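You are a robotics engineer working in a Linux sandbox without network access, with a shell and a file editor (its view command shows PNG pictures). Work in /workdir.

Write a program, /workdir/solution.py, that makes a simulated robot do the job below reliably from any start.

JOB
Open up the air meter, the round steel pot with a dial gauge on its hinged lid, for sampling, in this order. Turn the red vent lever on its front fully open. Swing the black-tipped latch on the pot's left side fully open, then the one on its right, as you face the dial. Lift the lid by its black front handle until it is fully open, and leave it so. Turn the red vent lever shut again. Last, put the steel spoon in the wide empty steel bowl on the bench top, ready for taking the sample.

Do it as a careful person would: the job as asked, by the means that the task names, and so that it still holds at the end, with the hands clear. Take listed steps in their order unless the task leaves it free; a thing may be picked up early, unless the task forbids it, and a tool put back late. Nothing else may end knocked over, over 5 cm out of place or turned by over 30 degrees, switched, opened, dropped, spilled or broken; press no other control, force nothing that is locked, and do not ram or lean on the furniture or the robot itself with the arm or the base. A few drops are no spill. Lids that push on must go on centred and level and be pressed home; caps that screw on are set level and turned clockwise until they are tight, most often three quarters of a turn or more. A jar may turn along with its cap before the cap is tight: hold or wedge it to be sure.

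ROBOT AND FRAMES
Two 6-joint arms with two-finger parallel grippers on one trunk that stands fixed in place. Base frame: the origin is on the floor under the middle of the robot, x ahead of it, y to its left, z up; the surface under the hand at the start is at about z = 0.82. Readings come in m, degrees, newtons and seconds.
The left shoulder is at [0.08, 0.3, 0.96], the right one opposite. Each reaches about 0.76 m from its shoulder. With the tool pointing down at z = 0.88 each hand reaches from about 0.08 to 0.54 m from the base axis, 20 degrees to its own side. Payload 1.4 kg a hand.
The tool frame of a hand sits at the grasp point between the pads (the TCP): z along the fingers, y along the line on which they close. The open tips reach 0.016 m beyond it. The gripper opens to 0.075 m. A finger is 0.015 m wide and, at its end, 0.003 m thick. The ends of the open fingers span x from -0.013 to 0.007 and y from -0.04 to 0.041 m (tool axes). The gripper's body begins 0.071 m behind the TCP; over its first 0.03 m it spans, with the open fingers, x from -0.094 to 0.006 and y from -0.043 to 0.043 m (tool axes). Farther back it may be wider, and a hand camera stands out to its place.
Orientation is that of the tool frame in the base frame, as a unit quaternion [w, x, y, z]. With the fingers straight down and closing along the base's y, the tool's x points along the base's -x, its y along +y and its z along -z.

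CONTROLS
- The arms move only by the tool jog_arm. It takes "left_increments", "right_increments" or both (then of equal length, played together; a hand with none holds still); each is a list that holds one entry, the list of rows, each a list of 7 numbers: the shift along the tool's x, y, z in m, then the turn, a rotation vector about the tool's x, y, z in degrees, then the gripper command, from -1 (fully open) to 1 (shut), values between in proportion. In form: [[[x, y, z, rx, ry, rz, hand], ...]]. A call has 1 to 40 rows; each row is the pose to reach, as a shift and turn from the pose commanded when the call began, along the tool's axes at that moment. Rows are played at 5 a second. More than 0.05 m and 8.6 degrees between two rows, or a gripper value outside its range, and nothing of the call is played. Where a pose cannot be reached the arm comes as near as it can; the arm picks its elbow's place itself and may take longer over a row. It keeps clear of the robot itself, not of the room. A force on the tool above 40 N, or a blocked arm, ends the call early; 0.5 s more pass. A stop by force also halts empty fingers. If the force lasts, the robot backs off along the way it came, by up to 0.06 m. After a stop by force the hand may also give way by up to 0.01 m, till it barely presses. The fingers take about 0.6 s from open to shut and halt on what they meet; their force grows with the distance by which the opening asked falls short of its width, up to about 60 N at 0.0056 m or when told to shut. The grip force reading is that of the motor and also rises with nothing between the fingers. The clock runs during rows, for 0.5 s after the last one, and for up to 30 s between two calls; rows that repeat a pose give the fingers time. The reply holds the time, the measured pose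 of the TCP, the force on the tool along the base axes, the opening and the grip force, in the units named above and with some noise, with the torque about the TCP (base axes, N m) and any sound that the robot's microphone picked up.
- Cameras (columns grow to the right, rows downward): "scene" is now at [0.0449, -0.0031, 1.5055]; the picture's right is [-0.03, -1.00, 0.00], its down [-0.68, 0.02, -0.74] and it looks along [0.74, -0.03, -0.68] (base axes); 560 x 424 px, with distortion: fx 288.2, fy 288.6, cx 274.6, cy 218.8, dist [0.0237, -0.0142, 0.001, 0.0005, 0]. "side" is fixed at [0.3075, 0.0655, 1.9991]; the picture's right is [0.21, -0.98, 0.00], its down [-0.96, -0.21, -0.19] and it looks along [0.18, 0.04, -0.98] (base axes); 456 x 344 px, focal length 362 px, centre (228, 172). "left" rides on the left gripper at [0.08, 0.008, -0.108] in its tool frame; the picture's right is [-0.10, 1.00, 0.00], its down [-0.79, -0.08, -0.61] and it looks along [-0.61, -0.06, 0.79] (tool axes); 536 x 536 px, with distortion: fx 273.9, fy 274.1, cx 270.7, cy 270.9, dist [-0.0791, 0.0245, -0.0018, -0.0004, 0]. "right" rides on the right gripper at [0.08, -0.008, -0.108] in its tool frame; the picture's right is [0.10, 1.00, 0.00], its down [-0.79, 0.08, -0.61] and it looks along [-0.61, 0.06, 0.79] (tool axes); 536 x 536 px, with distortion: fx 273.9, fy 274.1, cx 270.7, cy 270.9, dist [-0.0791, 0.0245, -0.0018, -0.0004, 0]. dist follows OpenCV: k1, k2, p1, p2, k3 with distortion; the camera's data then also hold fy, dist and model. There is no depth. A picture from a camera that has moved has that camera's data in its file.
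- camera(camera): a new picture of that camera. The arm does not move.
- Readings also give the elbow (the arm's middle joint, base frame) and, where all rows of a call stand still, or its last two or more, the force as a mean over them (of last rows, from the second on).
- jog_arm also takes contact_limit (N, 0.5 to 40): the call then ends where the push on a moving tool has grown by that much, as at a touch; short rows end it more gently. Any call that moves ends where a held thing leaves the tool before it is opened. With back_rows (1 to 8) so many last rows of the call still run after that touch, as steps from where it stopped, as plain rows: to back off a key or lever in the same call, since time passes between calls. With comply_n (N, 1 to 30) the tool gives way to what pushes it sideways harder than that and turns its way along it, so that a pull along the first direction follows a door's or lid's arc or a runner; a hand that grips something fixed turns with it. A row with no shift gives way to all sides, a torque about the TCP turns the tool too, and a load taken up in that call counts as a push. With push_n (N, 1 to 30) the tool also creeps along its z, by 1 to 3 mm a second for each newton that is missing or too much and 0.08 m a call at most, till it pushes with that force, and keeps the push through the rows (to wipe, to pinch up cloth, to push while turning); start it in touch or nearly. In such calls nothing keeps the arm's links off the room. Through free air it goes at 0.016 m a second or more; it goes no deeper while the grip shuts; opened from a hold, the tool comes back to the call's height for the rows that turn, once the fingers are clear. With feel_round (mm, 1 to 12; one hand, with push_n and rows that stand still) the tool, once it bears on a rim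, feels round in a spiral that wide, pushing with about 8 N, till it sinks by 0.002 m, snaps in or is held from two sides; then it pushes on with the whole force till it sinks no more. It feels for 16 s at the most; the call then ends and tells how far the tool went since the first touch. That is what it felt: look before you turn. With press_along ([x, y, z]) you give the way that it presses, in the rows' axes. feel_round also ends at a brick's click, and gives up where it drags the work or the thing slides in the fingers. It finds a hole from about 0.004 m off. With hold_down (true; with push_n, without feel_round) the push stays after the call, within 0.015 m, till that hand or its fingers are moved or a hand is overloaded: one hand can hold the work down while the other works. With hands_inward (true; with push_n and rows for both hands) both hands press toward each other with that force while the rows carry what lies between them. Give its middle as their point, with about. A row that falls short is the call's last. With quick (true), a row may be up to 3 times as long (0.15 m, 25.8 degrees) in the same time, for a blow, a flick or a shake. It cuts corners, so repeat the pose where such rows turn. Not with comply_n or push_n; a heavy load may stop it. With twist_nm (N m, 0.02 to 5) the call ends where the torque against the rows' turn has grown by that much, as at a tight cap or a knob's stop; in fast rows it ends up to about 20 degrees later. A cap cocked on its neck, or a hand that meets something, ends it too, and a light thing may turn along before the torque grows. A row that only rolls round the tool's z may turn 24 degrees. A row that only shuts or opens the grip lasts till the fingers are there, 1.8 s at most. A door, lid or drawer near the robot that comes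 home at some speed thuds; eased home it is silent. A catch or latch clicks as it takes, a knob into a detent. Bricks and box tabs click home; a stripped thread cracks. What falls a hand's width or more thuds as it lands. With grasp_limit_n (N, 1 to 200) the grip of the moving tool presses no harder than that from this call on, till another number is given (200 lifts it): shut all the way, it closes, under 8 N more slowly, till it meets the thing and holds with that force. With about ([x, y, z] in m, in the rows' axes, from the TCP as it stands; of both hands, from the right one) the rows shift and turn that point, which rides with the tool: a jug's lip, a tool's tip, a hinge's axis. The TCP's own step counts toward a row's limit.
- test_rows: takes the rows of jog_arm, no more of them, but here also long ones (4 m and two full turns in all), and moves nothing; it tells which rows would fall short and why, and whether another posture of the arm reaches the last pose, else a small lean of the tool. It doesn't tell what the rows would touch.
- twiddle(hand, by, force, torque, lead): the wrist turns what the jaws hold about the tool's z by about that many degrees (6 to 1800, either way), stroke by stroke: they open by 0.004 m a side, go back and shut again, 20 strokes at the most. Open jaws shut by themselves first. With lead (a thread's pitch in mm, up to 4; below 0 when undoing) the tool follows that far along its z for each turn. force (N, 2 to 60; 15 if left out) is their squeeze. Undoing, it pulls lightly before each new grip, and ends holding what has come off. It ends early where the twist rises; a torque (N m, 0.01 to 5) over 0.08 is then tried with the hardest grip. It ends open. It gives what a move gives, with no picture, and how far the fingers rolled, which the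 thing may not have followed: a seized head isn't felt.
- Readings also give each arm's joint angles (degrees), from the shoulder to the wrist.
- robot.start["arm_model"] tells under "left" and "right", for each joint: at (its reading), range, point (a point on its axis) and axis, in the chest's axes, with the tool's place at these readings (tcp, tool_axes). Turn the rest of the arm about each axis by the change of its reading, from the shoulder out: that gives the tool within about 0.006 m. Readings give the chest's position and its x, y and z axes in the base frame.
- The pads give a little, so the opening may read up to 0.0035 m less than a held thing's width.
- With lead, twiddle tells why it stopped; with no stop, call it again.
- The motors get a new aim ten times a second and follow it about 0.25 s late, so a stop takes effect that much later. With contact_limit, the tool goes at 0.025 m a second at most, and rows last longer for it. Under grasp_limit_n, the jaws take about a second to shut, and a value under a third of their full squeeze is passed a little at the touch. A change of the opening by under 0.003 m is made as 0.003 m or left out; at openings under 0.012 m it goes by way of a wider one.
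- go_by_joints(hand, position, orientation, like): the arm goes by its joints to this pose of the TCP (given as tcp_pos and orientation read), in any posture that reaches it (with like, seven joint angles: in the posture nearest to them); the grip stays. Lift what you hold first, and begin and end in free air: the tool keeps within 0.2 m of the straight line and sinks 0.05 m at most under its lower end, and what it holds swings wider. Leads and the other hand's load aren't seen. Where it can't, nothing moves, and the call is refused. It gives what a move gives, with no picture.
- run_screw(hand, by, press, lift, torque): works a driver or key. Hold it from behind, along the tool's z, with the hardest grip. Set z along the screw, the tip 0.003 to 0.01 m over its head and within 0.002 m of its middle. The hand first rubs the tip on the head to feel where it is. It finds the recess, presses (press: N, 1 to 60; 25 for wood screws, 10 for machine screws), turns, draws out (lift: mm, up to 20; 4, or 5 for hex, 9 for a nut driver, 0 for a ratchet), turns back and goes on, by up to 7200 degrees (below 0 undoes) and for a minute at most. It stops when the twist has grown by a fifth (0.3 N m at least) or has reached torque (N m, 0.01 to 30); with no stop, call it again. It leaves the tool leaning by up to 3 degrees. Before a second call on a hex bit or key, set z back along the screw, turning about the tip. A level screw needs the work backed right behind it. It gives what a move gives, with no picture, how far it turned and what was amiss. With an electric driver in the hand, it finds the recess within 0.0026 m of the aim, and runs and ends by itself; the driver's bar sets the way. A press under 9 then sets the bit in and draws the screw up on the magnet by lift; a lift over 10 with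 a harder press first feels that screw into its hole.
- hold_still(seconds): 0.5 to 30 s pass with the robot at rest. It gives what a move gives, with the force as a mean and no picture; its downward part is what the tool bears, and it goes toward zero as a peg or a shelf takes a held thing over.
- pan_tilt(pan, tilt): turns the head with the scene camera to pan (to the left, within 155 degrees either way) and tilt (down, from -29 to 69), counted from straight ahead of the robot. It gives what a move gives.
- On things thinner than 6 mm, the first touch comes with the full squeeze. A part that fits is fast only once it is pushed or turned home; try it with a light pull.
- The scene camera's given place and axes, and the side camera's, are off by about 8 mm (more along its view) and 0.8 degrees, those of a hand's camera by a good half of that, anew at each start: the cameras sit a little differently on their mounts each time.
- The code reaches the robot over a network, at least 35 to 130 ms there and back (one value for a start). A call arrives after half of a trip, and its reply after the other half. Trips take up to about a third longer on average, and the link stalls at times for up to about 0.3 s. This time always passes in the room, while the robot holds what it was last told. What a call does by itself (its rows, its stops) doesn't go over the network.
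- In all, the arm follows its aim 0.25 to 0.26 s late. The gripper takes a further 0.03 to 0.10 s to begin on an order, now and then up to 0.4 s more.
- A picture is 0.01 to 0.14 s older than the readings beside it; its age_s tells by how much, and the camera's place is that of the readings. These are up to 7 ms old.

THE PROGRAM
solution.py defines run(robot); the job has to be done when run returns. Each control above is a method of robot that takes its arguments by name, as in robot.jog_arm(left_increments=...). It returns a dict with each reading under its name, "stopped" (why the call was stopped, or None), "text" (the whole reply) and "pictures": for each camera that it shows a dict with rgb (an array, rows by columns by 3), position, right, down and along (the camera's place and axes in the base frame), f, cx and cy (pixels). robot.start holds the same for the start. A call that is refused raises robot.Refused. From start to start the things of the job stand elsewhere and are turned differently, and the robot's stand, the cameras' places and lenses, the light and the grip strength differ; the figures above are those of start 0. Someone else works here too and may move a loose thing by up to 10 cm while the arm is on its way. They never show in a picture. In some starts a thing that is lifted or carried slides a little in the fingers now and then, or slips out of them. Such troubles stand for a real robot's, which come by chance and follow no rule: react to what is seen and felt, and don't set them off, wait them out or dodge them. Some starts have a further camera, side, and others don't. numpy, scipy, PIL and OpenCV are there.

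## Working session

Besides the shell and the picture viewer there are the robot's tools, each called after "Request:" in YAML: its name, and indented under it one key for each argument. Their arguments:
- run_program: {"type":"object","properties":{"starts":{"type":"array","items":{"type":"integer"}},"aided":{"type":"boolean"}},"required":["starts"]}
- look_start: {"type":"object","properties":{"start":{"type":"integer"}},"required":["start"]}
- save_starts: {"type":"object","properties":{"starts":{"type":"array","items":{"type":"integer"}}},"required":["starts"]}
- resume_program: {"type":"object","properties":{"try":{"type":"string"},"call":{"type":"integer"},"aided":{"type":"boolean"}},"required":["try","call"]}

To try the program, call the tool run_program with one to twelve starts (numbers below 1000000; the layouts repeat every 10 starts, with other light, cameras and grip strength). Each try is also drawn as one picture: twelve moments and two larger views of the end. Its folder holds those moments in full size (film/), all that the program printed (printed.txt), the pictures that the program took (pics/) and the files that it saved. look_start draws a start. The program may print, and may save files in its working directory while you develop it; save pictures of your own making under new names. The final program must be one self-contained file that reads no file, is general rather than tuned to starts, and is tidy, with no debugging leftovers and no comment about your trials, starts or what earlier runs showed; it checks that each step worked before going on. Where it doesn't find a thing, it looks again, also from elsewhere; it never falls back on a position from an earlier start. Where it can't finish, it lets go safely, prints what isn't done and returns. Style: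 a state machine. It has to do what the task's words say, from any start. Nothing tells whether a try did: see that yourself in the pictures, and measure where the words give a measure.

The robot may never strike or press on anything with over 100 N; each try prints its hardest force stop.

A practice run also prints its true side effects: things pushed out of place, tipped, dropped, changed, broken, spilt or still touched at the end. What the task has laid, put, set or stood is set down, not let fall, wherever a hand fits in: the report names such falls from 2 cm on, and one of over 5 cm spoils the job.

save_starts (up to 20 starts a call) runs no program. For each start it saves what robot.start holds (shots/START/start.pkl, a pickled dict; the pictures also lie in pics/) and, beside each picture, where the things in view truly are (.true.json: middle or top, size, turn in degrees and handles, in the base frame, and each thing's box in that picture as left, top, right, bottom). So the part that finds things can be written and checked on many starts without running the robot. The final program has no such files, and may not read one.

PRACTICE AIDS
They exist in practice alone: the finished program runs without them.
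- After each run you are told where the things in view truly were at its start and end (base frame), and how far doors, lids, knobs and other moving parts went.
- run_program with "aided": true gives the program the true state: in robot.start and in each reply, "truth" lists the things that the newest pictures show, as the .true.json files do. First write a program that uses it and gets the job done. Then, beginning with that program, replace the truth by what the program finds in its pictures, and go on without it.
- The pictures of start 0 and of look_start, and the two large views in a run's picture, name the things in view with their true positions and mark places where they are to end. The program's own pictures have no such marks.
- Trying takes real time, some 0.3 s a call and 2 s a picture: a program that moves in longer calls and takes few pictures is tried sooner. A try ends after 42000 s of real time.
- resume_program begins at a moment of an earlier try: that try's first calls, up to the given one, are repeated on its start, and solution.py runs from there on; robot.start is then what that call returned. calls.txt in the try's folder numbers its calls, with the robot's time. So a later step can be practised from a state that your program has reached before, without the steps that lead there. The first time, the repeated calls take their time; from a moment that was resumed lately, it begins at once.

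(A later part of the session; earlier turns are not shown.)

View /workdir/tmp/m.png

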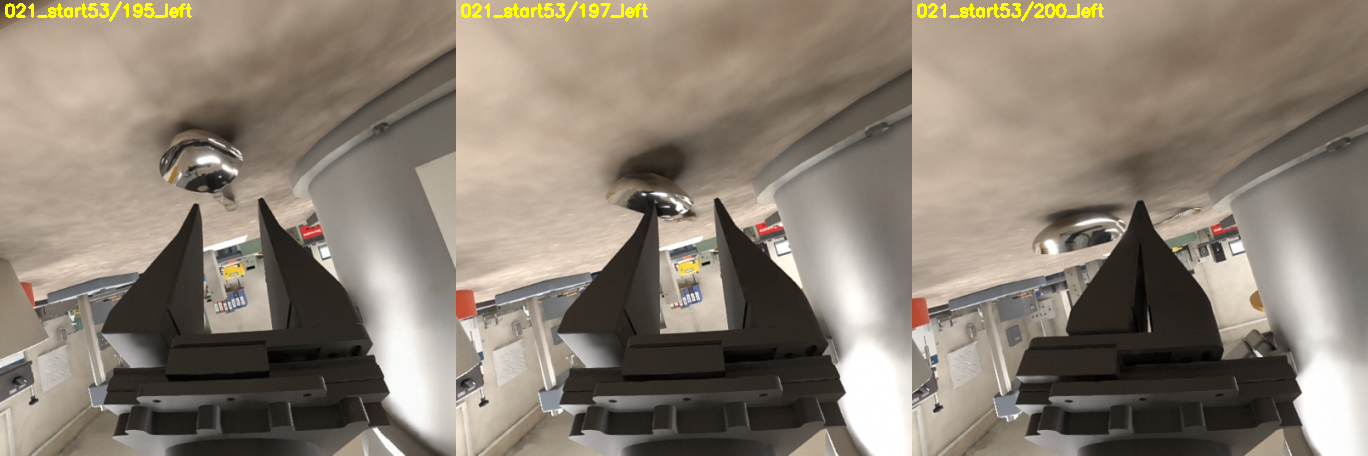

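```bash
cd /workdir && wc -l src/*.py && cat src/i_spoon.py
```

```text
   88 src/a_geometry.py
  143 src/b_solids.py
  103 src/c_things.py
   96 src/d_kinematics.py
  270 src/e_vision.py
  119 src/f_loose.py
  341 src/g_control.py
  113 src/h_plans.py
  161 src/i_spoon.py
  300 src/j_job.py
 1734 total
# ---------------------------------------------------------------- ways to take and lay the spoon

# place: where on the bench the spoon is to be put down for a better grip; None if it goes to the bowl.
SpoonPlan = namedtuple("SpoonPlan", "merit arm grip place")
NO_PLAN = SpoonPlan(-np.inf, None, None, None)
LOOK_OPENING, SPOON_OPENING, RELEASE_OPENING = 0.05, 0.034, 0.02
SPOON_WIDTHS = (0.001, 0.015)
CARRY_HEIGHT, TURN_HEIGHT = BOWL_HEIGHT + 0.02, 0.015
TURN_COST = 6.3


def vantage(arm, point):
    """The merit, the arm and the posture for the nearest and steepest look that its hand can take at a point."""
    x, y, _ = point - apply(inv(arm.world.calibration.bench()), ARM_BASES[arm.hand])
    turn, pitch, away = grid((-20, 0, 20), range(40, 91, 5), np.arange(0.16, 0.4, 0.03))
    postures = arm.postures(pose(point) @ aim(np.degrees(np.arctan2(y, x)) + turn, pitch) @ shift(z=-away))
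    room = arm.clearance(postures, arm.world.solids(LOOSE_THINGS), [finger_spheres(WIDEST)])
    merit = np.where((arm.slack(postures) > 5) & (room > 0.035),
                     pitch / 60 - np.abs(away - 0.22) / 2 - np.abs(turn) / 200, -np.inf)
    return merit.max(), arm, postures[merit.argmax()]


def spoon_grips():
    """Tool poses in the spoon's frame, with the fingertips down on the bench, and how awkward each is."""
    along, lean, tilt, flip = grid((-0.055, -0.035, -0.015, 0.012), (-40, -25, -12, 0, 12, 25, 40),
                                   (-45, -36, -27, -14, 0, 14, 27, 36, 45), (0, 180))
    half_width, height = (np.interp(along, SPOON[:, X], SPOON[:, column]) for column in (Y, Z))
    grips = shift(along, 0, height) @ spin(X, lean) @ spin(Y, tilt) @ aim(flip, 90) @ shift(0.002)
    fingers = finger_spheres(0.006)
    grips = grips @ shift(z=-room_around(fingers[fingers[:, Z] > 0], grips, [BENCH]) / grips[:, Z, Z])
    bite = height - (2 * half_width + 0.003) * np.abs(np.tan(np.radians(lean)))
    sound = (bite > 0.001) & (room_around(fingers[fingers[:, Z] < -0.02], grips, [BENCH]) > 0.002)
    awkward = ((along + 0.02) / 0.07) ** 2 + (lean / 50) ** 2 + (tilt / 80) ** 2 + np.maximum(1 - bite / 0.005, 0)
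    return grips[sound], awkward[sound]


def spoon_rests():
    """Poses of the spoon with one end on the bowl's floor and the other over the rim, and how awkward each is."""
    head_up, off_centre, steeper, roll, higher = grid((0, 1), (0.056, 0.04), range(0, 31, 6), range(-75, 76, 15),
                                                      (0, 0.012))
    slope = np.degrees(np.arctan2(BOWL_HEIGHT, BOWL_RIM + off_centre)) + 2 + steeper
    height = BOWL_FLOOR + 0.003 + 0.004 * np.abs(np.sin(np.radians(roll))) + higher
    at_end = shift(off_centre, 0, height) @ spin(Y, slope) @ spin(X, roll) @ spin(Z, 180 * head_up)
    awkward = 2.5 * head_up + (0.056 - off_centre) / 0.02 + steeper / 25 + np.abs(roll) / 100 + higher / 0.01
    return at_end @ shift(-SPOON[head_up - 1, X], 0, -SPOON[head_up - 1, Z]), awkward


def way_down(tools, heights=np.linspace(0, CARRY_HEIGHT, 4)):
    """For each tool pose, those behind it on the fingers' line that lie so much higher."""
    return tools[..., None, :, :] @ shift(z=np.divide(heights, tools[..., Z, Z, None]))


def ease(arm, paths, opening):
    """How much room (up to 3) the joints, the arm and the fingers have along each of these paths."""
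    solids = arm.world.solids_and_bowl()
    postures = arm.postures(paths)
    spare = arm.slack(postures).min(-1)
    usable = spare > 0
    by_arm = arm.clearance(postures[usable], solids + [BENCH]).min(-1)
    by_fingers = room_around(finger_spheres(opening), paths[usable], solids).min(-1)
    merit = np.full(usable.shape, -np.inf)
    merit[usable] = np.where((by_arm < 0.006) | (by_fingers < 0.003), -np.inf,
                             np.minimum(spare[usable] / 18, 1) + np.minimum(by_arm / 0.025, 1)
                             + np.minimum(by_fingers / 0.012, 1) - np.abs(postures[usable][..., 4]).max(-1) / 150)
    return merit


def spoon_room(places, solids):
    return room_around(spoon_spheres(np.eye(4)), places, solids)


def crowding(paths, solids):
    """How close (1 is a touch) the spoon comes to the solids along each of these paths of its own."""
    return np.maximum(1 - spoon_room(paths, solids).min(-1) / 0.012, 0) ** 2


def best_lift(arm, grip):
    """The pose to which a tool with this grip best lifts the spoon: with room, and away from the bench's edge."""
    tool, steps = arm.world.spoon @ grip, np.r_[0:0.13:0.02, -0.12:-0.01:0.02]
    x, y = grid(steps, steps)
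    lifts = (shift(x, y) @ way_down(tool)[-1] - tool)[:, :3, 3]
    paths = shift(*np.multiply.outer(lifts.T, np.linspace(0.2, 1, 5))) @ tool
    merit = (ease(arm, paths, SPOON_WIDTHS[1]) - 3 * crowding(paths @ inv(grip), arm.world.solids_and_bowl())
             - overhang(spoon_spheres(inv(grip)), paths[:, -1]) / 0.04 - np.hypot(x, y) / 0.15)
    return paths[merit.argmax(), -1]


def best_release(arm, grip):
    """The best pose in which a tool with this grip on the spoon can leave it in the bowl, and its merit."""
    rests, awkward = spoon_rests()
    paths = np.stack([shift(z=CARRY_HEIGHT) @ rests @ grip, rests @ grip, rests @ grip @ STAND_OFF], 1)
    hand = np.vstack([finger_spheres(RELEASE_OPENING), np.add(LINK_SPHERES[-1], (0, 0, 0, 0.004))])
    room = room_around(hand, paths, [bowl_solid((0, 0, 0)), BENCH]).min(1)
    kept = np.argsort(np.where(room > 0.003, awkward - np.minimum(room / 0.012, 1), np.inf))[:max(np.sum(room > 0.003), 1)]
    around = pose(arm.world.bowl) @ spin(Z, np.arange(0, 360, 15))
    paths = (around[:, None] @ paths[kept, None]).reshape(-1, 3, 4, 4)
    tried = np.argsort(arm.slack(arm.postures(paths)).min(1) < 4, kind="stable")[:60]
    lowered = shift(z=np.linspace(0.03, CARRY_HEIGHT, 5)) @ paths[tried, 1, None] @ inv(grip)
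    merit = (ease(arm, paths[tried], RELEASE_OPENING) - awkward[kept[tried // len(around)]]
             - crowding(lowered, arm.world.solids()))
    return paths[tried[merit.argmax()], 1], merit.max()


def taking_merit(arm, places, grips):
    """How well the spoon, at each of these places, can be taken up with each of these grips."""
    paths = way_down(places[..., None, :, :] @ grips)
    merit = ease(arm, paths, SPOON_OPENING)
    lifted = (paths @ inv(grips)[:, None])[merit > -np.inf, 1:]
    merit[merit > -np.inf] -= crowding(lifted, arm.world.solids_and_bowl())
    return merit


def better(*plans):
    return max(plans, key=lambda plan: plan.merit)


def plan_directly(arm):
    """The grip with the most room, both where the spoon lies and in the bowl."""
    grips, awkward = spoon_grips()
    taking = taking_merit(arm, arm.world.spoon, grips) - awkward
    plan = NO_PLAN
    for k in np.argsort(-taking)[:40]:
        if taking[k] + 2.7 > plan.merit:
            plan = better(plan, SpoonPlan(taking[k] + best_release(arm, grips[k])[1], arm, grips[k], None))
    return plan


def plan_with_turns(arm):
    """The first step of the best way into the bowl on which the spoon may be put down and taken anew twice."""
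    steps = (0, -0.04, 0.04, -0.08, 0.08)
    x, y, turn = (np.outer(move, np.linspace(0, 1, 7)) for move in grid(steps, steps, np.r_[0:180:15, -165:0:15]))
    moves = shift(x, y) @ arm.world.spoon @ spin(Z, turn)
    crowded = crowding(moves[:, 1:, None], arm.world.solids_and_bowl())
    from_edge = apply(moves[:, -1], SPOON[3:])[..., X].min(1) - BENCH_FRONT
    kept = np.union1d(0, np.flatnonzero((crowded[:, -1] == 0) & (from_edge > 0.02)))
    moves, hindered = moves[kept], crowded[kept].max(1) > 0.25

    grips, awkward = spoon_grips()
    into_bowl = np.array([best_release(arm, grip)[1] for grip in grips])
    at_place = np.array([taking_merit(arm, place, grips) for place in moves[:, -1]])
    held = into_bowl - awkward
    for _ in range(2):
        put_down = at_place + (at_place + held).max(1, keepdims=True) - TURN_COST
        held = np.maximum(into_bowl, put_down.max(0)) - awkward
    merit = np.where(hindered[:, None], -np.inf, at_place[0] - awkward + put_down)

    for move, grip in zip(*np.unravel_index(np.argsort(-merit, axis=None)[:200], merit.shape)):
        if merit[move, grip] + ease(arm, moves[None, move] @ grips[grip], SPOON_WIDTHS[1])[0] > -np.inf:
            return SpoonPlan(merit[move, grip], arm, grips[grip], moves[move, -1])
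    return NO_PLAN


def plan_spoon(arms, may_turn):
    plan = better(*map(plan_directly, arms))
    if plan.merit < 3.5 and may_turn:
        plan = better(plan, *map(plan_with_turns, arms))
    if plan is NO_PLAN:
        raise Setback("no arm can take the spoon to the bowl")
    return plan
```

```bash
cd /workdir && cat src/j_job.py
```

```text
# ---------------------------------------------------------------- the job

# Where the head or a hand looks for the bowl and the spoon, one place after the other.
BY_HEAD, BY_HAND = False, True
LOOKOUTS = [((0, -0.2, 0.1), BY_HEAD), ((-0.06, -0.28, 0), BY_HAND), ((0.06, -0.3, 0), BY_HAND),
            ((-0.08, -0.5, 0), BY_HAND), ((0, 0.1, 0.1), BY_HEAD), ((-0.12, -0.14, 0), BY_HAND),
            ((-0.06, 0.25, 0), BY_HAND)]

# The tasks in their order, and how many states may be gone through for each before it is given up.
Task = namedtuple("Task", "words patience")
TASKS = [Task("find the air meter", 4), Task("open the vent", 12), Task("open the left latch", 14),
         Task("open the right latch", 14), Task("open the lid", 14), Task("shut the vent", 12),
         Task("put the spoon in the bowl", 60), Task("make sure that the meter has stayed as it was left", 8)]


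class Job:
    """The state machine. A state is a method that returns the next state, or raises Setback."""

    def __init__(self, robot):
        self.robot = robot
        self.world = World(robot)
        self.arms = list(self.world.arms.values())
        self.to_do, self.states_spent = list(TASKS), 0
        self.working = None  # the arm that is not parked
        self.resume = None  # the state to go on with after a setback
        self.lookouts = itertools.cycle(LOOKOUTS)
        self.plan, self.turns = NO_PLAN, 0

    def run(self):
        state = self.find_meter
        while self.to_do and self.states_spent < self.to_do[0].patience:
            self.states_spent += 1
            state = self.step(state)
        if self.to_do:
            self.step(self.let_go)
            print("Not done:", "; ".join(task.words for task in self.to_do))

    def step(self, state):
        if state != self.recover:
            self.resume = state
        try:
            return state()
        except (Setback, self.robot.Refused) as trouble:
            print(f"Setback in {state.__name__}: {trouble}")
            return self.recover

    def task_done(self, next_state):
        del self.to_do[0]
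        self.states_spent = 0
        return next_state

    # ---- states

    def recover(self):
        if self.working:
            self.let_go()
            self.world.note_angles()
        return self.resume

    def find_meter(self):
        for arm in self.arms:
            arm.fold_up()
        first_pan, first_tilt = self.robot.start["head pan, tilt"]
        for pan, tilt in ((first_pan, first_tilt), (0, 40), (45, 35), (-45, 35), (85, 40), (-85, 40)):
            self.robot.pan_tilt(pan=pan, tilt=tilt)
            view = self.world.scene_view()
            fit = search_meter(view, self.world.angles)
            if fit.score > GOOD_FIT:
                bench = view.pose @ fit.sight
                self.world.calibration.state[:4] = (*bench[:2, 3], BENCH_HEIGHT, to_twist(bench)[5])
                return self.task_done(self.open_vent)
        raise Setback("the air meter is not to be seen")

    def open_vent(self):
        self.work("vent lever", LEVER, 90)
        return self.task_done(self.open_left_latch)

    def open_left_latch(self):
        self.open_latch("left latch")
        return self.task_done(self.open_right_latch)

    def open_right_latch(self):
        self.open_latch("right latch")
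        return self.task_done(self.open_lid)

    def open_lid(self):
        self.work("lid", LID, 80)
        return self.task_done(self.shut_vent)

    def shut_vent(self):
        self.work("vent lever", LEVER, 0)
        return self.task_done(self.find_spoon)

    def find_spoon(self):
        bowl_seen = False
        for _ in LOOKOUTS:
            view, sight = self.look(*next(self.lookouts))
            bowl_seen = self.world.note_bowl(view, sight) or bowl_seen
            if bowl_seen and self.world.note_spoon(view, sight):
                return self.inspect_bowl
        raise Setback(f"the {'spoon' if bowl_seen else 'bowl'} is not to be seen")

    def inspect_bowl(self):
        self.resume = self.find_spoon
        return self.check_bowl if self.sees_spoon_in_bowl() else self.take_spoon

    def take_spoon(self):
        self.resume = self.find_spoon
        world, planned_for = self.world, self.world.spoon
        self.plan = _, arm, grip, place = plan_spoon(self.arms, may_turn=self.turns < 4)
        self.take_up(arm)
        arm.open_to(LOOK_OPENING)
        arm.travel(arm.postures(way_down(world.spoon @ grip)[-1]))
        arm.way_out = [arm.target()]
        for height, opening in ((0.045, LOOK_OPENING), (0.022, SPOON_OPENING)):
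            view, sight = arm.view()
            world.note_bowl(view, sight, MOVED)
            if not world.note_spoon(view, sight):
                raise Setback("the spoon is not where it was seen")
            if has_moved(planned_for, world.spoon) or taking_merit(arm, world.spoon, grip[None]) < 0:
                arm.withdraw()
                return self.take_spoon
            arm.open_to(opening)
            arm.glide(way_down(world.spoon @ grip, [height])[0])
        arm.settle(0.003)
        arm.touch_down(world.spoon @ grip)
        arm.grasp(30)
        arm.load = [spoon_spheres(inv(grip))]
        self.check_hold(arm)
        arm.way_out = [best_lift(arm, grip)]
        return self.lay_spoon if place is None else self.turn_spoon

    def turn_spoon(self):
        self.resume = self.find_spoon
        _, arm, grip, place = self.plan
        self.turns += 1
        arm.glide(shift(z=TURN_HEIGHT) @ self.world.spoon @ grip)
        arm.follow(shift(z=TURN_HEIGHT) @ line(self.world.spoon, place, 0.01) @ grip)
        arm.way_out = [way_down(arm.tool())[-1]]
        self.check_hold(arm)
        self.set_down(place)
        return self.take_spoon

    def lay_spoon(self):
        self.resume = self.check_bowl
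        world, planned_for = self.world, self.world.bowl
        _, arm, grip, _ = self.plan
        release, merit = best_release(arm, grip)
        if merit == -np.inf:
            raise Setback("the spoon can't be brought into the bowl as it is held")
        arm.withdraw()
        self.check_hold(arm)
        arm.travel(arm.postures(shift(z=CARRY_HEIGHT) @ release))
        arm.way_out = [arm.target()]
        if not (world.note_bowl(*arm.view()) or world.note_bowl(*world.survey(world.bowl / 2), MOVED)):
            raise Setback("the bowl is not where it was seen")
        for height, step in ((0.025, 0.012), (0, 0.005)):
            self.check_hold(arm)
            if norm(world.bowl - planned_for) > MOVED:
                return self.lay_spoon
            arm.glide(pose(world.bowl - planned_for) @ shift(z=height) @ release, step)
            if height:
                arm.settle(0.003)
                world.note_bowl(*arm.view())
        arm.open_to(RELEASE_OPENING)
        arm.way_out.insert(0, arm.target() @ STAND_OFF)
        arm.withdraw()
        return self.check_bowl

    def check_bowl(self):
        self.resume = self.find_spoon
        return self.task_done(self.check_meter) if self.sees_spoon_in_bowl() else self.find_spoon

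    def check_meter(self):
        self.park()
        self.world.note_angles()
        for latch in LATCH_SIDES:
            self.open_latch(latch)
        self.work("lid", LID, 80)
        self.work("vent lever", LEVER, 0)
        self.park()
        print("The air meter is open, its vent is shut and the spoon is in the bowl.")
        return self.task_done(None)

    # ---- moves that the states share

    def park(self):
        """Fold the working arm up, aside from the meter and out of the head's view of it."""
        if self.working:
            x, y, _ = self.world.calibration.bench()[:3, 3]
            aside = 25 if self.working.hand == "left" else -35
            self.working.travel(np.r_[np.degrees(np.arctan2(y, x)) + aside, FOLDED[1:]])
            self.working = None

    def take_up(self, arm):
        """Let this arm do the next work: park the other, and calibrate this one from a safe distance."""
        if self.working is not arm:
            self.park()
        self.working = arm
        x, y, _ = self.world.calibration.bench()[:3, 3] - ARM_BASES[arm.hand]
        for turn, pitch in ((0, 35), (10, 45), (-10, 28)):
            if not arm.calibrated:
                arm.travel(np.array([np.degrees(np.arctan2(y, x)) + turn, -32, 122, pitch, 0, 0]))
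                arm.open_to(WIDEST)
                arm.look_at("lid")
        if not arm.calibrated:
            raise Setback(f"the {arm.hand} hand's camera does not show the meter")

    def look(self, point, by_hand):
        """A picture of the bench at a point, from a hand if one is asked for and gets there, and its sight."""
        merit, arm, posture = max((vantage(arm, point) for arm in self.arms), key=lambda found: found[0])
        if not by_hand or merit == -np.inf:
            self.park()
            return self.world.survey(point)
        self.take_up(arm)
        arm.travel(posture)
        arm.open_to(WIDEST)
        return arm.view()

    def sees_spoon_in_bowl(self):
        """Look into the bowl from close by, which also gives its place best."""
        view, sight = self.look(self.world.bowl + (0, 0, BOWL_HEIGHT / 2), BY_HAND)
        if not self.world.note_bowl(view, sight):
            raise Setback("the bowl is not where it was seen")
        view.hide_solids(sight, meter_solids(self.world.angles))
        return self.plan is not NO_PLAN and bowl_filling(view, sight, self.world.bowl) > SPOON_FILLING

    def open_latch(self, part):
        self.work(part, SHUT_LATCH, 28, accepted=(20, 60))
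        self.work(part, LOOSE_LATCH, 60)

    def work(self, part, handling, goal, accepted=None):
        """Move a hinged part to the goal angle unless it is there, and see that it has got there."""
        world = self.world
        least, most = accepted or (goal - 2.5, goal + 2.5)
        if least <= world.angles[part] <= most:
            return
        arm = choose_way(world, part, handling, goal, self.arms).arm
        self.take_up(arm)
        way, expected = choose_way(world, part, handling, goal, [arm]), world.angles[part]
        arm.travel(arm.postures(way.tool(expected) @ STAND_OFF))
        arm.open_to(WIDEST)
        arm.look_at(part)
        start = world.angles[part]
        if abs(start - expected) > handling.stride:
            raise Setback(f"the {part} stands at {start:.0f} degrees, not at {expected:.0f}")
        arm.way_out = [arm.target()]
        arm.open_to(handling.opening)
        arm.glide(way.tool(start) @ shift(z=-0.035))
        arm.settle(0.004)
        arm.glide(way.tool(start), 0.007)
        arm.settle()
        if handling.widths[0] < arm.grasp(handling.squeeze) < handling.widths[1]:
            world.angles[part] = way.lead(start, goal)
            arm.relax()
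        arm.open_to(handling.opening)
        arm.way_out = [arm.target() @ STAND_OFF]
        arm.withdraw()
        arm.open_to(WIDEST)
        if not arm.look_at(part):
            raise Setback(f"the {part} is not to be seen from the hand")
        if not least <= world.angles[part] <= most:
            raise Setback(f"the {part} stands at {world.angles[part]:.0f} degrees, not at {goal}")

    def holds_spoon(self, arm):
        return bool(arm.load) and SPOON_WIDTHS[0] < arm.read("finger_gap") < SPOON_WIDTHS[1]

    def check_hold(self, arm):
        if not self.holds_spoon(arm):
            raise Setback("the spoon is not in the fingers")

    def set_down(self, place):
        """Lower the held spoon onto this place of the bench, and leave it there."""
        _, arm, grip, _ = self.plan
        arm.way_out = [way_down(place @ grip)[-1]]
        arm.glide(place @ grip, 0.005)
        arm.open_to(SPOON_OPENING)
        self.world.spoon = place
        arm.withdraw()

    def let_go(self):
        """Free the working hand of whatever it holds, without dropping it, and park the arm."""
        arm, spoon = self.working, self.world.spoon
        if arm is None:
            return
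        if self.holds_spoon(arm):
            arm.withdraw()
            if spoon_room(spoon, [bowl_solid(self.world.bowl)]) < 0:
                raise Setback("the spoon's place on the bench is taken")
            arm.travel(arm.postures(way_down(spoon @ self.plan.grip)[-1]))
            self.set_down(spoon)
        elif arm.opening == 0:
            arm.relax()
            arm.open_to(min(arm.read("finger_gap") + 0.02, WIDEST))
        arm.withdraw()
        self.park()


def run(robot):
    Job(robot).run()
```

```bash
cd /workdir && cat src/f_loose.py && cat src/g_control.py
```

```text
# ---------------------------------------------------------------- seeing the bowl and the spoon

Finding = namedtuple("Finding", "place score")
BOWL_SEEN, SPOON_SEEN, SPOON_SEEN_AGAIN, SPOON_FILLING = 0.42, 0.4, 0.32, 0.035
MOVED = 0.02  # a thing that is seen this far from its noted place has been moved
CELL = 0.002
BENCH_CELLS = np.stack(np.meshgrid(np.arange(BENCH_FRONT - 0.04, 0.26, CELL), np.arange(-0.8, 0.38, CELL),
                                   0.0, indexing="ij"), -1)[:, :, 0]


def best_finding(findings):
    return max(findings, key=lambda finding: finding.score, default=Finding(None, 0.0))


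def has_moved(noted, seen):
    move = to_twist(inv(noted) @ seen)
    return norm(move[:3]) > MOVED or norm(move[3:]) > 12


def peaks(scores, places, count, apart):
    """Indices of the highest scores whose places lie apart from each other."""
    scores = scores.copy()
    for _ in range(count):
        if len(scores) and scores.max() > 0:
            yield scores.argmax()
            scores[norm(places - places[scores.argmax()], axis=-1) < apart] = 0


def slide_fit(view, sight, solid, place, turns):
    """Shift and turn a thing on the bench, in ever finer steps, until its outline suits the picture best."""
    eye = eye_of(sight @ place)
    rows = np.vstack(list(solid.outline(eye)))
    for scale in (1, 0.4):
        grain = view.grain(max(0.002 * scale * view.focal[0] / norm(eye), 0.5))
        steps = scale * np.linspace(-0.008, 0.008, 11)
        x, y, yaw = grid(steps, steps, scale * np.asarray(turns))
        trials = place @ shift(x, y) @ spin(Z, yaw)
        scores = view.alignment(grain, sight @ trials, rows)
        place = trials[scores.argmax()]
    return Finding(place, scores.max())


def search_bowl(view, sight, solids):
    """The place, clear of these solids, whose outline is most like the bowl's."""
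    eye, centres = eye_of(sight), BENCH_CELLS[::3, ::3].reshape(-1, 3)
    centres = centres[(centres[:, X] > BENCH_FRONT) & (distance(solids, centres) > BOWL_FOOT - 0.025)]
    centres = centres[(apply(sight, centres)[:, Z] > 0.05) & (norm(centres - eye, axis=1) < 4 * (eye[Z] - BOWL_HEIGHT))]
    bowl = bowl_solid((0, 0, 0))
    rim = bowl.outline(np.array([0.001, 0, 1]))[-1]
    grain = view.grain(max(0.002 * view.focal[0] / eye[Z], 0.8))
    votes = view.alignment(grain, sight @ shift(*centres.T), rim)
    return best_finding(slide_fit(view, sight, bowl, pose(centres[k]), [0]) for k in peaks(votes, centres, 6, 0.012))


def spoon_kernels(yaw):
    """Filters that weigh each side of the handle, and of the head, against the bench beside it."""
    steps = np.arange(-60, 61) * CELL
    x, y, _ = apply(spin(Z, -yaw), np.transpose(grid(steps, steps, 0.0))).T.reshape(3, len(steps), -1)
    beside = np.maximum(np.abs(y) - np.interp(x, SPOON[:, X], SPOON[:, Y]), 0)
    outside = np.hypot(beside, np.maximum(np.abs(x) - SPOON[-1, X], 0))
    for is_head, side in itertools.product((False, True), (-1, 1)):
        piece = (x > SPOON_NECK) == is_head
        within = piece & (outside < 0.001) & (side * y > (0.007 if is_head else -1))
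        band = piece & (outside > 0.009) & (outside < 0.022) & (side * y > 0)
        yield within / within.sum() - band / band.sum()


def bench_marks(view, sight):
    """For each cell of the bench, how much (0 to 1) its detail and hue set it off from the bare top."""
    cells = apply(sight, BENCH_CELLS + (0, 0, 0.009))
    pixels = view.project(cells).astype(np.float32)
    known = view.shows(pixels) & (cells[..., Z] > 0.03) & (BENCH_CELLS[..., X] > BENCH_FRONT + 0.004)
    known &= norm(cells, axis=-1) < 3.2 * eye_of(sight)[Z]
    if known.sum() < 1000:
        return np.zeros(known.shape, np.float32)

    def blurred(image, width):
        weights = np.float32(np.broadcast_to(known[..., None], image.shape))
        return cv2.GaussianBlur(image * weights, (0, 0), width) / (cv2.GaussianBlur(weights, (0, 0), width) + 1e-9)

    top = np.log(cv2.remap(view.rgb, pixels, None, cv2.INTER_LINEAR) + 10)
    detail = blurred((blurred(top, 0.7) - blurred(top, 2)) ** 2, 0.8).mean(-1)
    colour = blurred(top, 1.5)
    hue = colour - colour.mean(-1, keepdims=True)
    off_hue = norm(hue - np.median(hue[known], axis=0), axis=-1)
    far = np.minimum(norm(cells, axis=-1) / 0.6, 1)  # from close by the detail tells enough, and shadows shift the hue
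    oddness = (detail / (15 * np.median(detail[known]) + 1e-9)
               + (far * off_hue / (3.5 * np.median(off_hue[known]) + 1e-6)) ** 4)
    return np.float32(np.where(known, oddness / (oddness + 1), 0.25))


def search_spoon(view, sight, solids):
    """The place, clear of these solids, where something of the spoon's shape stands out from the bench."""
    view.hide_solids(sight, solids)
    marks = bench_marks(view, sight)
    yaws, cells = np.arange(0, 360, 5), BENCH_CELLS.reshape(-1, 3)
    likeness = np.array([np.prod([np.maximum(cv2.filter2D(marks, -1, kernel), 0) for kernel in spoon_kernels(yaw)],
                                 axis=0).ravel() ** 0.25 for yaw in yaws])
    findings = []
    for k in peaks(likeness.max(0), cells, 4, 0.015):
        place = pose(cells[k]) @ spin(Z, yaws[likeness[:, k].argmax()])
        place, alignment = slide_fit(view, sight, spoon_drawing(), place, np.linspace(-5, 5, 9))
        print(f"      asked s {likeness[:, k].max():.2f} {alignment:.2f}")  # DEBUG
        findings.append(Finding(place, (likeness[:, k].max() + alignment) / 2))
    return best_finding(findings)


def bowl_filling(view, sight, centre):
    """The share of the bowl's inside, but for its own edges, where something stands out from the smooth steel."""
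    foot, rim = np.split(np.rint(view.project(apply(sight, bowl_solid(centre).corners()))).astype(np.int32), 2)
    inside = cv2.polylines(cv2.fillPoly(np.zeros_like(view.hidden), [rim], 1), [foot, rim], True, 0, 11) > view.hidden
    if inside.sum() < 1000:
        return 0.0
    light = np.log(view.rgb + 10)
    detail = cv2.GaussianBlur(light, (0, 0), 0.7) - cv2.GaussianBlur(light, (0, 0), 1.5)
    detail = cv2.GaussianBlur(detail ** 2, (0, 0), 0.8).mean(-1)[inside]
    return np.mean(detail > 25 * np.median(detail))


# ---------------------------------------------------------------- what the robot knows

class Calibration:
    """Kalman filter for the bench's place (x, y, z, yaw) and the error in each joint's reading."""

    JOINTS = {"left": slice(4, 10), "right": slice(10, 16)}
    FIRST_SPREAD = [0.015, 0.015, 0.003, 1.0] + 2 * [0.6, 0.6, 0.6, 2.0, 2.0, 2.0]
    JOINT_DRIFT = np.array([0.25, 0.25, 0.25, 0.7, 0.7, 0.7])

    def __init__(self):
        self.state = np.zeros(16)
        self.covariance = np.diag(self.FIRST_SPREAD) ** 2

    def bench(self, nudge=0.0):
        x, y, z, yaw = (self.state + nudge)[:4]
        return shift(x, y, z) @ spin(Z, yaw)

    def errors(self, hand, nudge=0.0):
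        return (self.state + nudge)[self.JOINTS[hand]]

    def tool(self, hand, reading, nudge=0.0):
        """Where on the bench the tool truly is when it is read at this pose."""
        return inv(self.bench(nudge)) @ forward(hand, inverse(hand, reading) + self.errors(hand, nudge))

    def update(self, hand, reading, mount, fit):
        """Take in a sight of the meter from a hand's camera."""
        joints = self.JOINTS[hand]
        self.covariance[joints, joints] += np.diag(self.JOINT_DRIFT ** 2)
        unsight = self.tool(hand, reading) @ inv(mount)
        slopes = np.array([to_twist(mount @ inv(self.tool(hand, reading, nudge)) @ unsight) / 1e-5
                           for nudge in 1e-5 * np.eye(16)]).T
        gain = self.covariance @ slopes.T @ inv(slopes @ self.covariance @ slopes.T + inv(fit.information))
        self.state += gain @ to_twist(fit.sight @ unsight)
        self.covariance -= gain @ slopes @ self.covariance


class World:
    """The robot with its latest readings, and where the things around it are."""

    def __init__(self, robot):
        self.robot = robot
        self.readings = robot.start
        self.calibration = Calibration()
        self.angles = {part: 0.0 for part in HINGES}
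        self.bowl = self.spoon = None
        self.arms = {hand: Arm(self, hand) for hand in ARM_BASES}

    def solids(self, *further):
        return [*meter_solids(self.angles), *HAMMER_STAND, *further]

    def solids_and_bowl(self):
        return self.solids(bowl_solid(self.bowl))

    def scene_view(self):
        view = View(self.robot.camera(camera="scene")["pictures"]["scene"])
        for arm in self.arms.values():
            centres, radii = arm.spheres()
            view.hide_spheres(apply(inv(view.pose), centres), radii + 0.008)
        return view

    def face(self, point):
        """Turn the head toward a point on the bench."""
        x, y, z = apply(self.calibration.bench(), point) - (0, 0, self.robot.start["pictures"]["scene"]["position"][Z])
        self.robot.pan_tilt(pan=float(np.degrees(np.arctan2(y, x))),
                            tilt=float(min(np.degrees(np.arctan2(-z, np.hypot(x, y))), 65)))

    def survey(self, point):
        """A picture of the head's camera, turned toward a point, and the bench's sight in it."""
        self.face(point)
        view = self.scene_view()
        guess = inv(view.pose) @ self.calibration.bench()
        fit, _ = refind_meter(view, self.angles, "lid", guess, (0.012, 1.0))
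        return view, fit.sight if fit.score > GOOD_FIT else guess

    def note_angles(self):
        """Note the angles of the hinged parts, as far as the head's camera shows them."""
        view, sight = self.survey((0, 0, 0.2))
        for part in reversed(HINGES):
            self.angles[part] = read_angle(view, sight, self.angles, part)

    def note_bowl(self, view, sight, least_change=0.0):
        """Note where a picture shows the bowl, if that differs enough from before. False if it isn't shown."""
        place, score = search_bowl(view, sight, self.solids())
        if score > BOWL_SEEN and (self.bowl is None or norm(place[:3, 3] - self.bowl) > least_change):
            self.bowl = place[:3, 3]
        return score > BOWL_SEEN

    def note_spoon(self, view, sight):
        """Note where a picture shows the spoon on the bench. False if it doesn't."""
        place, score = search_spoon(view, sight, self.solids_and_bowl())
        expected = score > 0 and self.spoon is not None and not has_moved(self.spoon, place)
        seen = score > (SPOON_SEEN_AGAIN if expected else SPOON_SEEN)
        if seen:
            self.spoon = place
        return seen


# ---------------------------------------------------------------- moving an arm

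FOLDED = np.array([0, -35, 125, 50, 0, 0])
JOINT_COST = np.array([1, 1, 0.7, 0.5, 0.4, 0.25])


def connect(start, goal, is_clear):
    """Corners of a clear path between two postures, from random trees grown at both ends; or None."""
    if is_clear(start, goal):
        return [start, goal]
    random, trees = np.random.default_rng(0), ([[start]], [[goal]])
    for side in 250 * (0, 1):
        lure = (goal, start)[side] if random.random() < 0.5 else np.r_[(start, goal)[side][0], FOLDED[1:]]
        lure = np.clip(lure + random.normal(0, 16, 6) / JOINT_COST, LOWEST + 4, HIGHEST - 4)
        branch = min(trees[side], key=lambda path: norm((path[-1] - lure) * JOINT_COST))
        corner = branch[-1] + (lure - branch[-1]) * random.uniform(0.1, 0.6)
        if is_clear(branch[-1], corner):
            trees[side].append(branch + [corner])
            other = min(trees[1 - side], key=lambda path: norm((path[-1] - corner) * JOINT_COST))
            if is_clear(corner, other[-1]):
                corners = branch + [corner] + other[::-1]
                return tighten(corners[::-1] if side else corners, is_clear)
    return None


def tighten(corners, is_clear):
    """Shorten a path by dropping its corners or drawing them in."""
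    for share in (0.5, 0.5, 0.3, 0.3, 0.15):
        for k in range(len(corners) - 2, 0, -1):
            before, corner, after = corners[k - 1:k + 2]
            drawn_in = corner + share * ((before + after) / 2 - corner)
            if is_clear(before, after):
                del corners[k]
            elif is_clear(before, drawn_in) and is_clear(drawn_in, after):
                corners[k] = drawn_in
    return corners


class Arm:
    """One arm. Its methods take true poses on the bench; only `command` is in the readings' terms."""

    def __init__(self, world, hand):
        self.world, self.robot, self.hand = world, world.robot, hand
        self.command = self.reading()
        self.command_exact = False
        self.trim = np.zeros(3)
        self.opening = WIDEST
        self.load = []
        self.way_out = []
        self.given_mount = inv(View(self.robot.start["pictures"][hand]).pose) @ self.reading()
        self.mount = Fit(self.given_mount, 0.0, None)
        self.calibrated = False

    def read(self, name):
        return self.world.readings[f"{self.hand}_{name}"]

    def reading(self):
        return pose(self.read("tcp_pos"), Rotation.from_quat(np.roll(self.read("orientation"), -1)).as_matrix())

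    def tool(self):
        return self.world.calibration.tool(self.hand, self.reading())

    def force(self):
        return self.read("wrist_force") @ self.world.calibration.bench()[:3, :3]

    def target(self):
        """The pose that the tool has last been sent to."""
        return self.world.calibration.tool(self.hand, pose(-self.trim) @ self.command)

    def postures(self, tools):
        return inverse(self.hand, self.world.calibration.bench() @ tools)

    def slack(self, postures):
        return slack(postures - self.world.calibration.errors(self.hand))

    def spheres(self):
        return arm_spheres(self.hand, inverse(self.hand, self.reading()), [finger_spheres(self.read("finger_gap"))])

    def clearance(self, postures, solids, on_tool=()):
        """The least distance of the arm, and of these spheres on its tool, to the solids and the robot."""
        centres, radii = arm_spheres(self.hand, postures, on_tool)
        others, other_radii = next(arm for arm in self.world.arms.values() if arm is not self).spheres()
        room = np.minimum(distance(solids, apply(inv(self.world.calibration.bench()), centres)),
                          distance(ROBOT_BODY, centres))
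        for other, radius in zip(others[other_radii > 0.012], other_radii[other_radii > 0.012]):
            room = np.minimum(room, norm(centres - other, axis=-1) - max(radius, 0.06))
        return (room - radii).min(-1)

    def play(self, commands, **options):
        """Send poses in the readings' terms. False if the robot stopped on the way."""
        grip = float(np.clip(1 - 2 * self.opening / WIDEST, -1, 1))
        rows = [self.command]
        for command in commands:
            rows.extend(line(rows[-1], command, 0.045, 8.0))
        for first in range(1, len(rows), 40):
            batch = np.array(rows[first:first + 40])
            increments = [twist + [grip] for twist in to_twist(inv(self.command) @ batch).tolist()]
            self.world.readings = self.robot.jog_arm(**{f"{self.hand}_increments": [increments]}, **options)
            self.command = batch[-1]
            if self.world.readings["stopped"]:
                self.command, self.command_exact, self.trim = self.reading(), False, np.zeros(3)
                return False
        return True

    def pin_command(self):
        """In free air, make sure that the robot's commanded pose is the one on record here."""
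        yaw, shoulder, elbow, pitch, wag, roll = inverse(self.hand, self.command).tolist()
        side = -1 if self.hand == "left" else 1
        try:
            self.world.readings = self.robot.go_by_joints(
                hand=self.hand, position=self.command[:3, 3].tolist(),
                orientation=np.roll(Rotation.from_matrix(self.command[:3, :3]).as_quat(), 1).tolist(),
                like=[side * yaw, shoulder, 0.0, elbow, pitch, 90 - side * wag, side * roll])
            self.command_exact = not self.world.readings["stopped"]
        except self.robot.Refused:
            self.command_exact = False

    def pass_postures(self, postures, **options):
        postures = postures - self.world.calibration.errors(self.hand)
        return self.play(pose(self.trim) @ forward(self.hand, np.clip(postures, LOWEST - STRETCH, HIGHEST)), **options)

    def follow(self, tools, forces=np.zeros((1, 3)), **options):
        """Pass through these poses while pushing with these forces."""
        postures = self.postures(np.asarray(tools))
        forces = forces @ self.world.calibration.bench()[:3, :3].T
        return self.pass_postures(postures + windup(self.hand, postures, forces), **options)

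    def glide(self, goal, step=0.012):
        """A short straight move on which nothing should be met."""
        if not self.follow(line(self.target(), goal, step)):
            raise Setback(f"the {self.hand} hand was stopped: {self.world.readings['stopped']}")

    def touch_down(self, goal):
        """Lower the fingertips to a pose on the bench, and let them bear on it lightly."""
        descent = line(self.target(), goal, 0.005)
        self.follow([*descent, goal, goal, goal], np.outer([0] * len(descent) + [1, 2, 3], (0, 0, -1.1)))

    def settle(self, tolerance=0.0025):
        """Trim the command until the soft arm has truly come to its target."""
        for _ in range(3):
            miss = self.command[:3, 3] - self.trim - self.reading()[:3, 3]
            if norm(miss) < tolerance or norm(self.trim + miss) > 0.016:
                break
            self.trim = self.trim + miss
            self.play([pose(miss) @ self.command])

    def relax(self):
        """Take the strain off whatever is held, by commanding the pose that the tool has."""
        self.trim = np.zeros(3)
        self.play(line(self.command, self.reading(), 0.008, 3.0))

    def open_to(self, opening):
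        if opening != self.opening:
            self.opening, self.load = opening, []
            self.play([self.command] * 2)

    def grasp(self, force):
        """Shut the fingers, and tell the gap at which they halt."""
        self.opening = 0.0
        self.play([self.command] * 3, grasp_limit_n=force)
        return self.read("finger_gap")

    def withdraw(self):
        """Go back to free air by the way that was noted on leaving it."""
        while self.way_out:
            self.glide(self.way_out[0])
            del self.way_out[0]

    def joint_line(self, start, end):
        """Postures from start (left out) to end, one row's travel apart."""
        tools = forward(self.hand, np.linspace(start, end, 11))
        steps = to_twist(inv(tools[:-1]) @ tools[1:])
        count = max(norm(steps[:, :3], axis=1).max() / 0.003, norm(steps[:, 3:], axis=1).max() / 0.7,
                    np.abs(end - start).max() / 8)
        return np.linspace(start, end, int(count) + 2)[1:]

    def load_overhang(self, postures):
        tools = inv(self.world.calibration.bench()) @ forward(self.hand, postures)
        return max((overhang(spheres, tools).max() for spheres in self.load), default=0.0)

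    def route(self, goal, margin, leeway):
        """Postures that lead to the goal and, but near their ends, keep the margin from everything known.

        They swing a load toward the bench's edge by the leeway at most.
        """
        solids, on_tool = self.world.solids(BENCH, LOOSE_THINGS), [finger_spheres(self.opening), *self.load]
        ends = np.array([self.postures(self.target()), goal])
        end_places = forward(self.hand, ends)[:, :3, 3]
        end_room = self.clearance(ends, solids, on_tool) - 0.003
        most_overhang = self.load_overhang(ends) + leeway

        def is_clear(a, b):
            path = self.joint_line(a, b)
            away = norm(forward(self.hand, path)[:, None, :3, 3] - end_places, axis=-1)
            needed = np.minimum((end_room + 0.15 * away).min(1), margin)
            return self.load_overhang(path) <= most_overhang and (self.clearance(path, solids, on_tool) >= needed).all()

        corners = connect(*ends, is_clear)
        return corners and np.vstack([self.joint_line(a, b) for a, b in zip(corners, corners[1:])])

    def sweep(self, postures):
        """Go through free air; after a bump, back off the way the arm came."""
        if not self.command_exact:
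            self.pin_command()
        self.trim = np.zeros(3)
        if not self.pass_postures(np.vstack([postures, postures[-1]])):
            reason = self.world.readings["stopped"]
            reached = norm(postures - self.postures(self.tool()), axis=1).argmin()
            self.pass_postures(postures[max(reached - 3, 0):max(reached, 1)][::-1])
            raise Setback(f"the {self.hand} arm was stopped on its way: {reason}")

    def travel(self, goal):
        """Go to a posture by a clear route."""
        for margin, leeway in ((0.035, 0.005), (0.022, 0.015), (0.018, np.inf)):
            postures = self.route(goal, margin, leeway)
            if postures is not None:
                return self.sweep(postures)
        raise Setback(f"the {self.hand} arm has no clear way")

    def fold_up(self):
        """Draw the hand up and in from where it hangs at first, before anything has been seen."""
        start = inverse(self.hand, self.command)
        self.sweep(self.joint_line(start, np.r_[start[0], FOLDED[1:]]))

    def view(self):
        """A picture of the hand's camera, and the bench's sight in it by the present calibration."""
        view = View(self.robot.camera(camera=self.hand)["pictures"][self.hand])
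        if self.mount.score < 0.8 and self.read("finger_gap") > WIDEST - 0.001:
            self.mount = best_fit([self.mount, fit_fingers(view, self.hand, self.given_mount)])
        hide_gripper(view, self.mount.sight, self.read("finger_gap"))
        return view, self.mount.sight @ inv(self.tool())

    def look_at(self, part):
        """Calibrate the arm on the meter and note this part's angle. False if the meter isn't seen well."""
        view, guess = self.view()
        spread = (0.005, 1.5) if self.calibrated else (0.012, 4.0)
        fit, angle = refind_meter(view, self.world.angles, part, guess, spread)
        if min(fit.score, self.mount.score) < GOOD_FIT:
            return False
        self.world.calibration.update(self.hand, self.reading(), self.mount.sight, fit)
        self.world.angles[part], self.calibrated = float(angle), True
        return True
```

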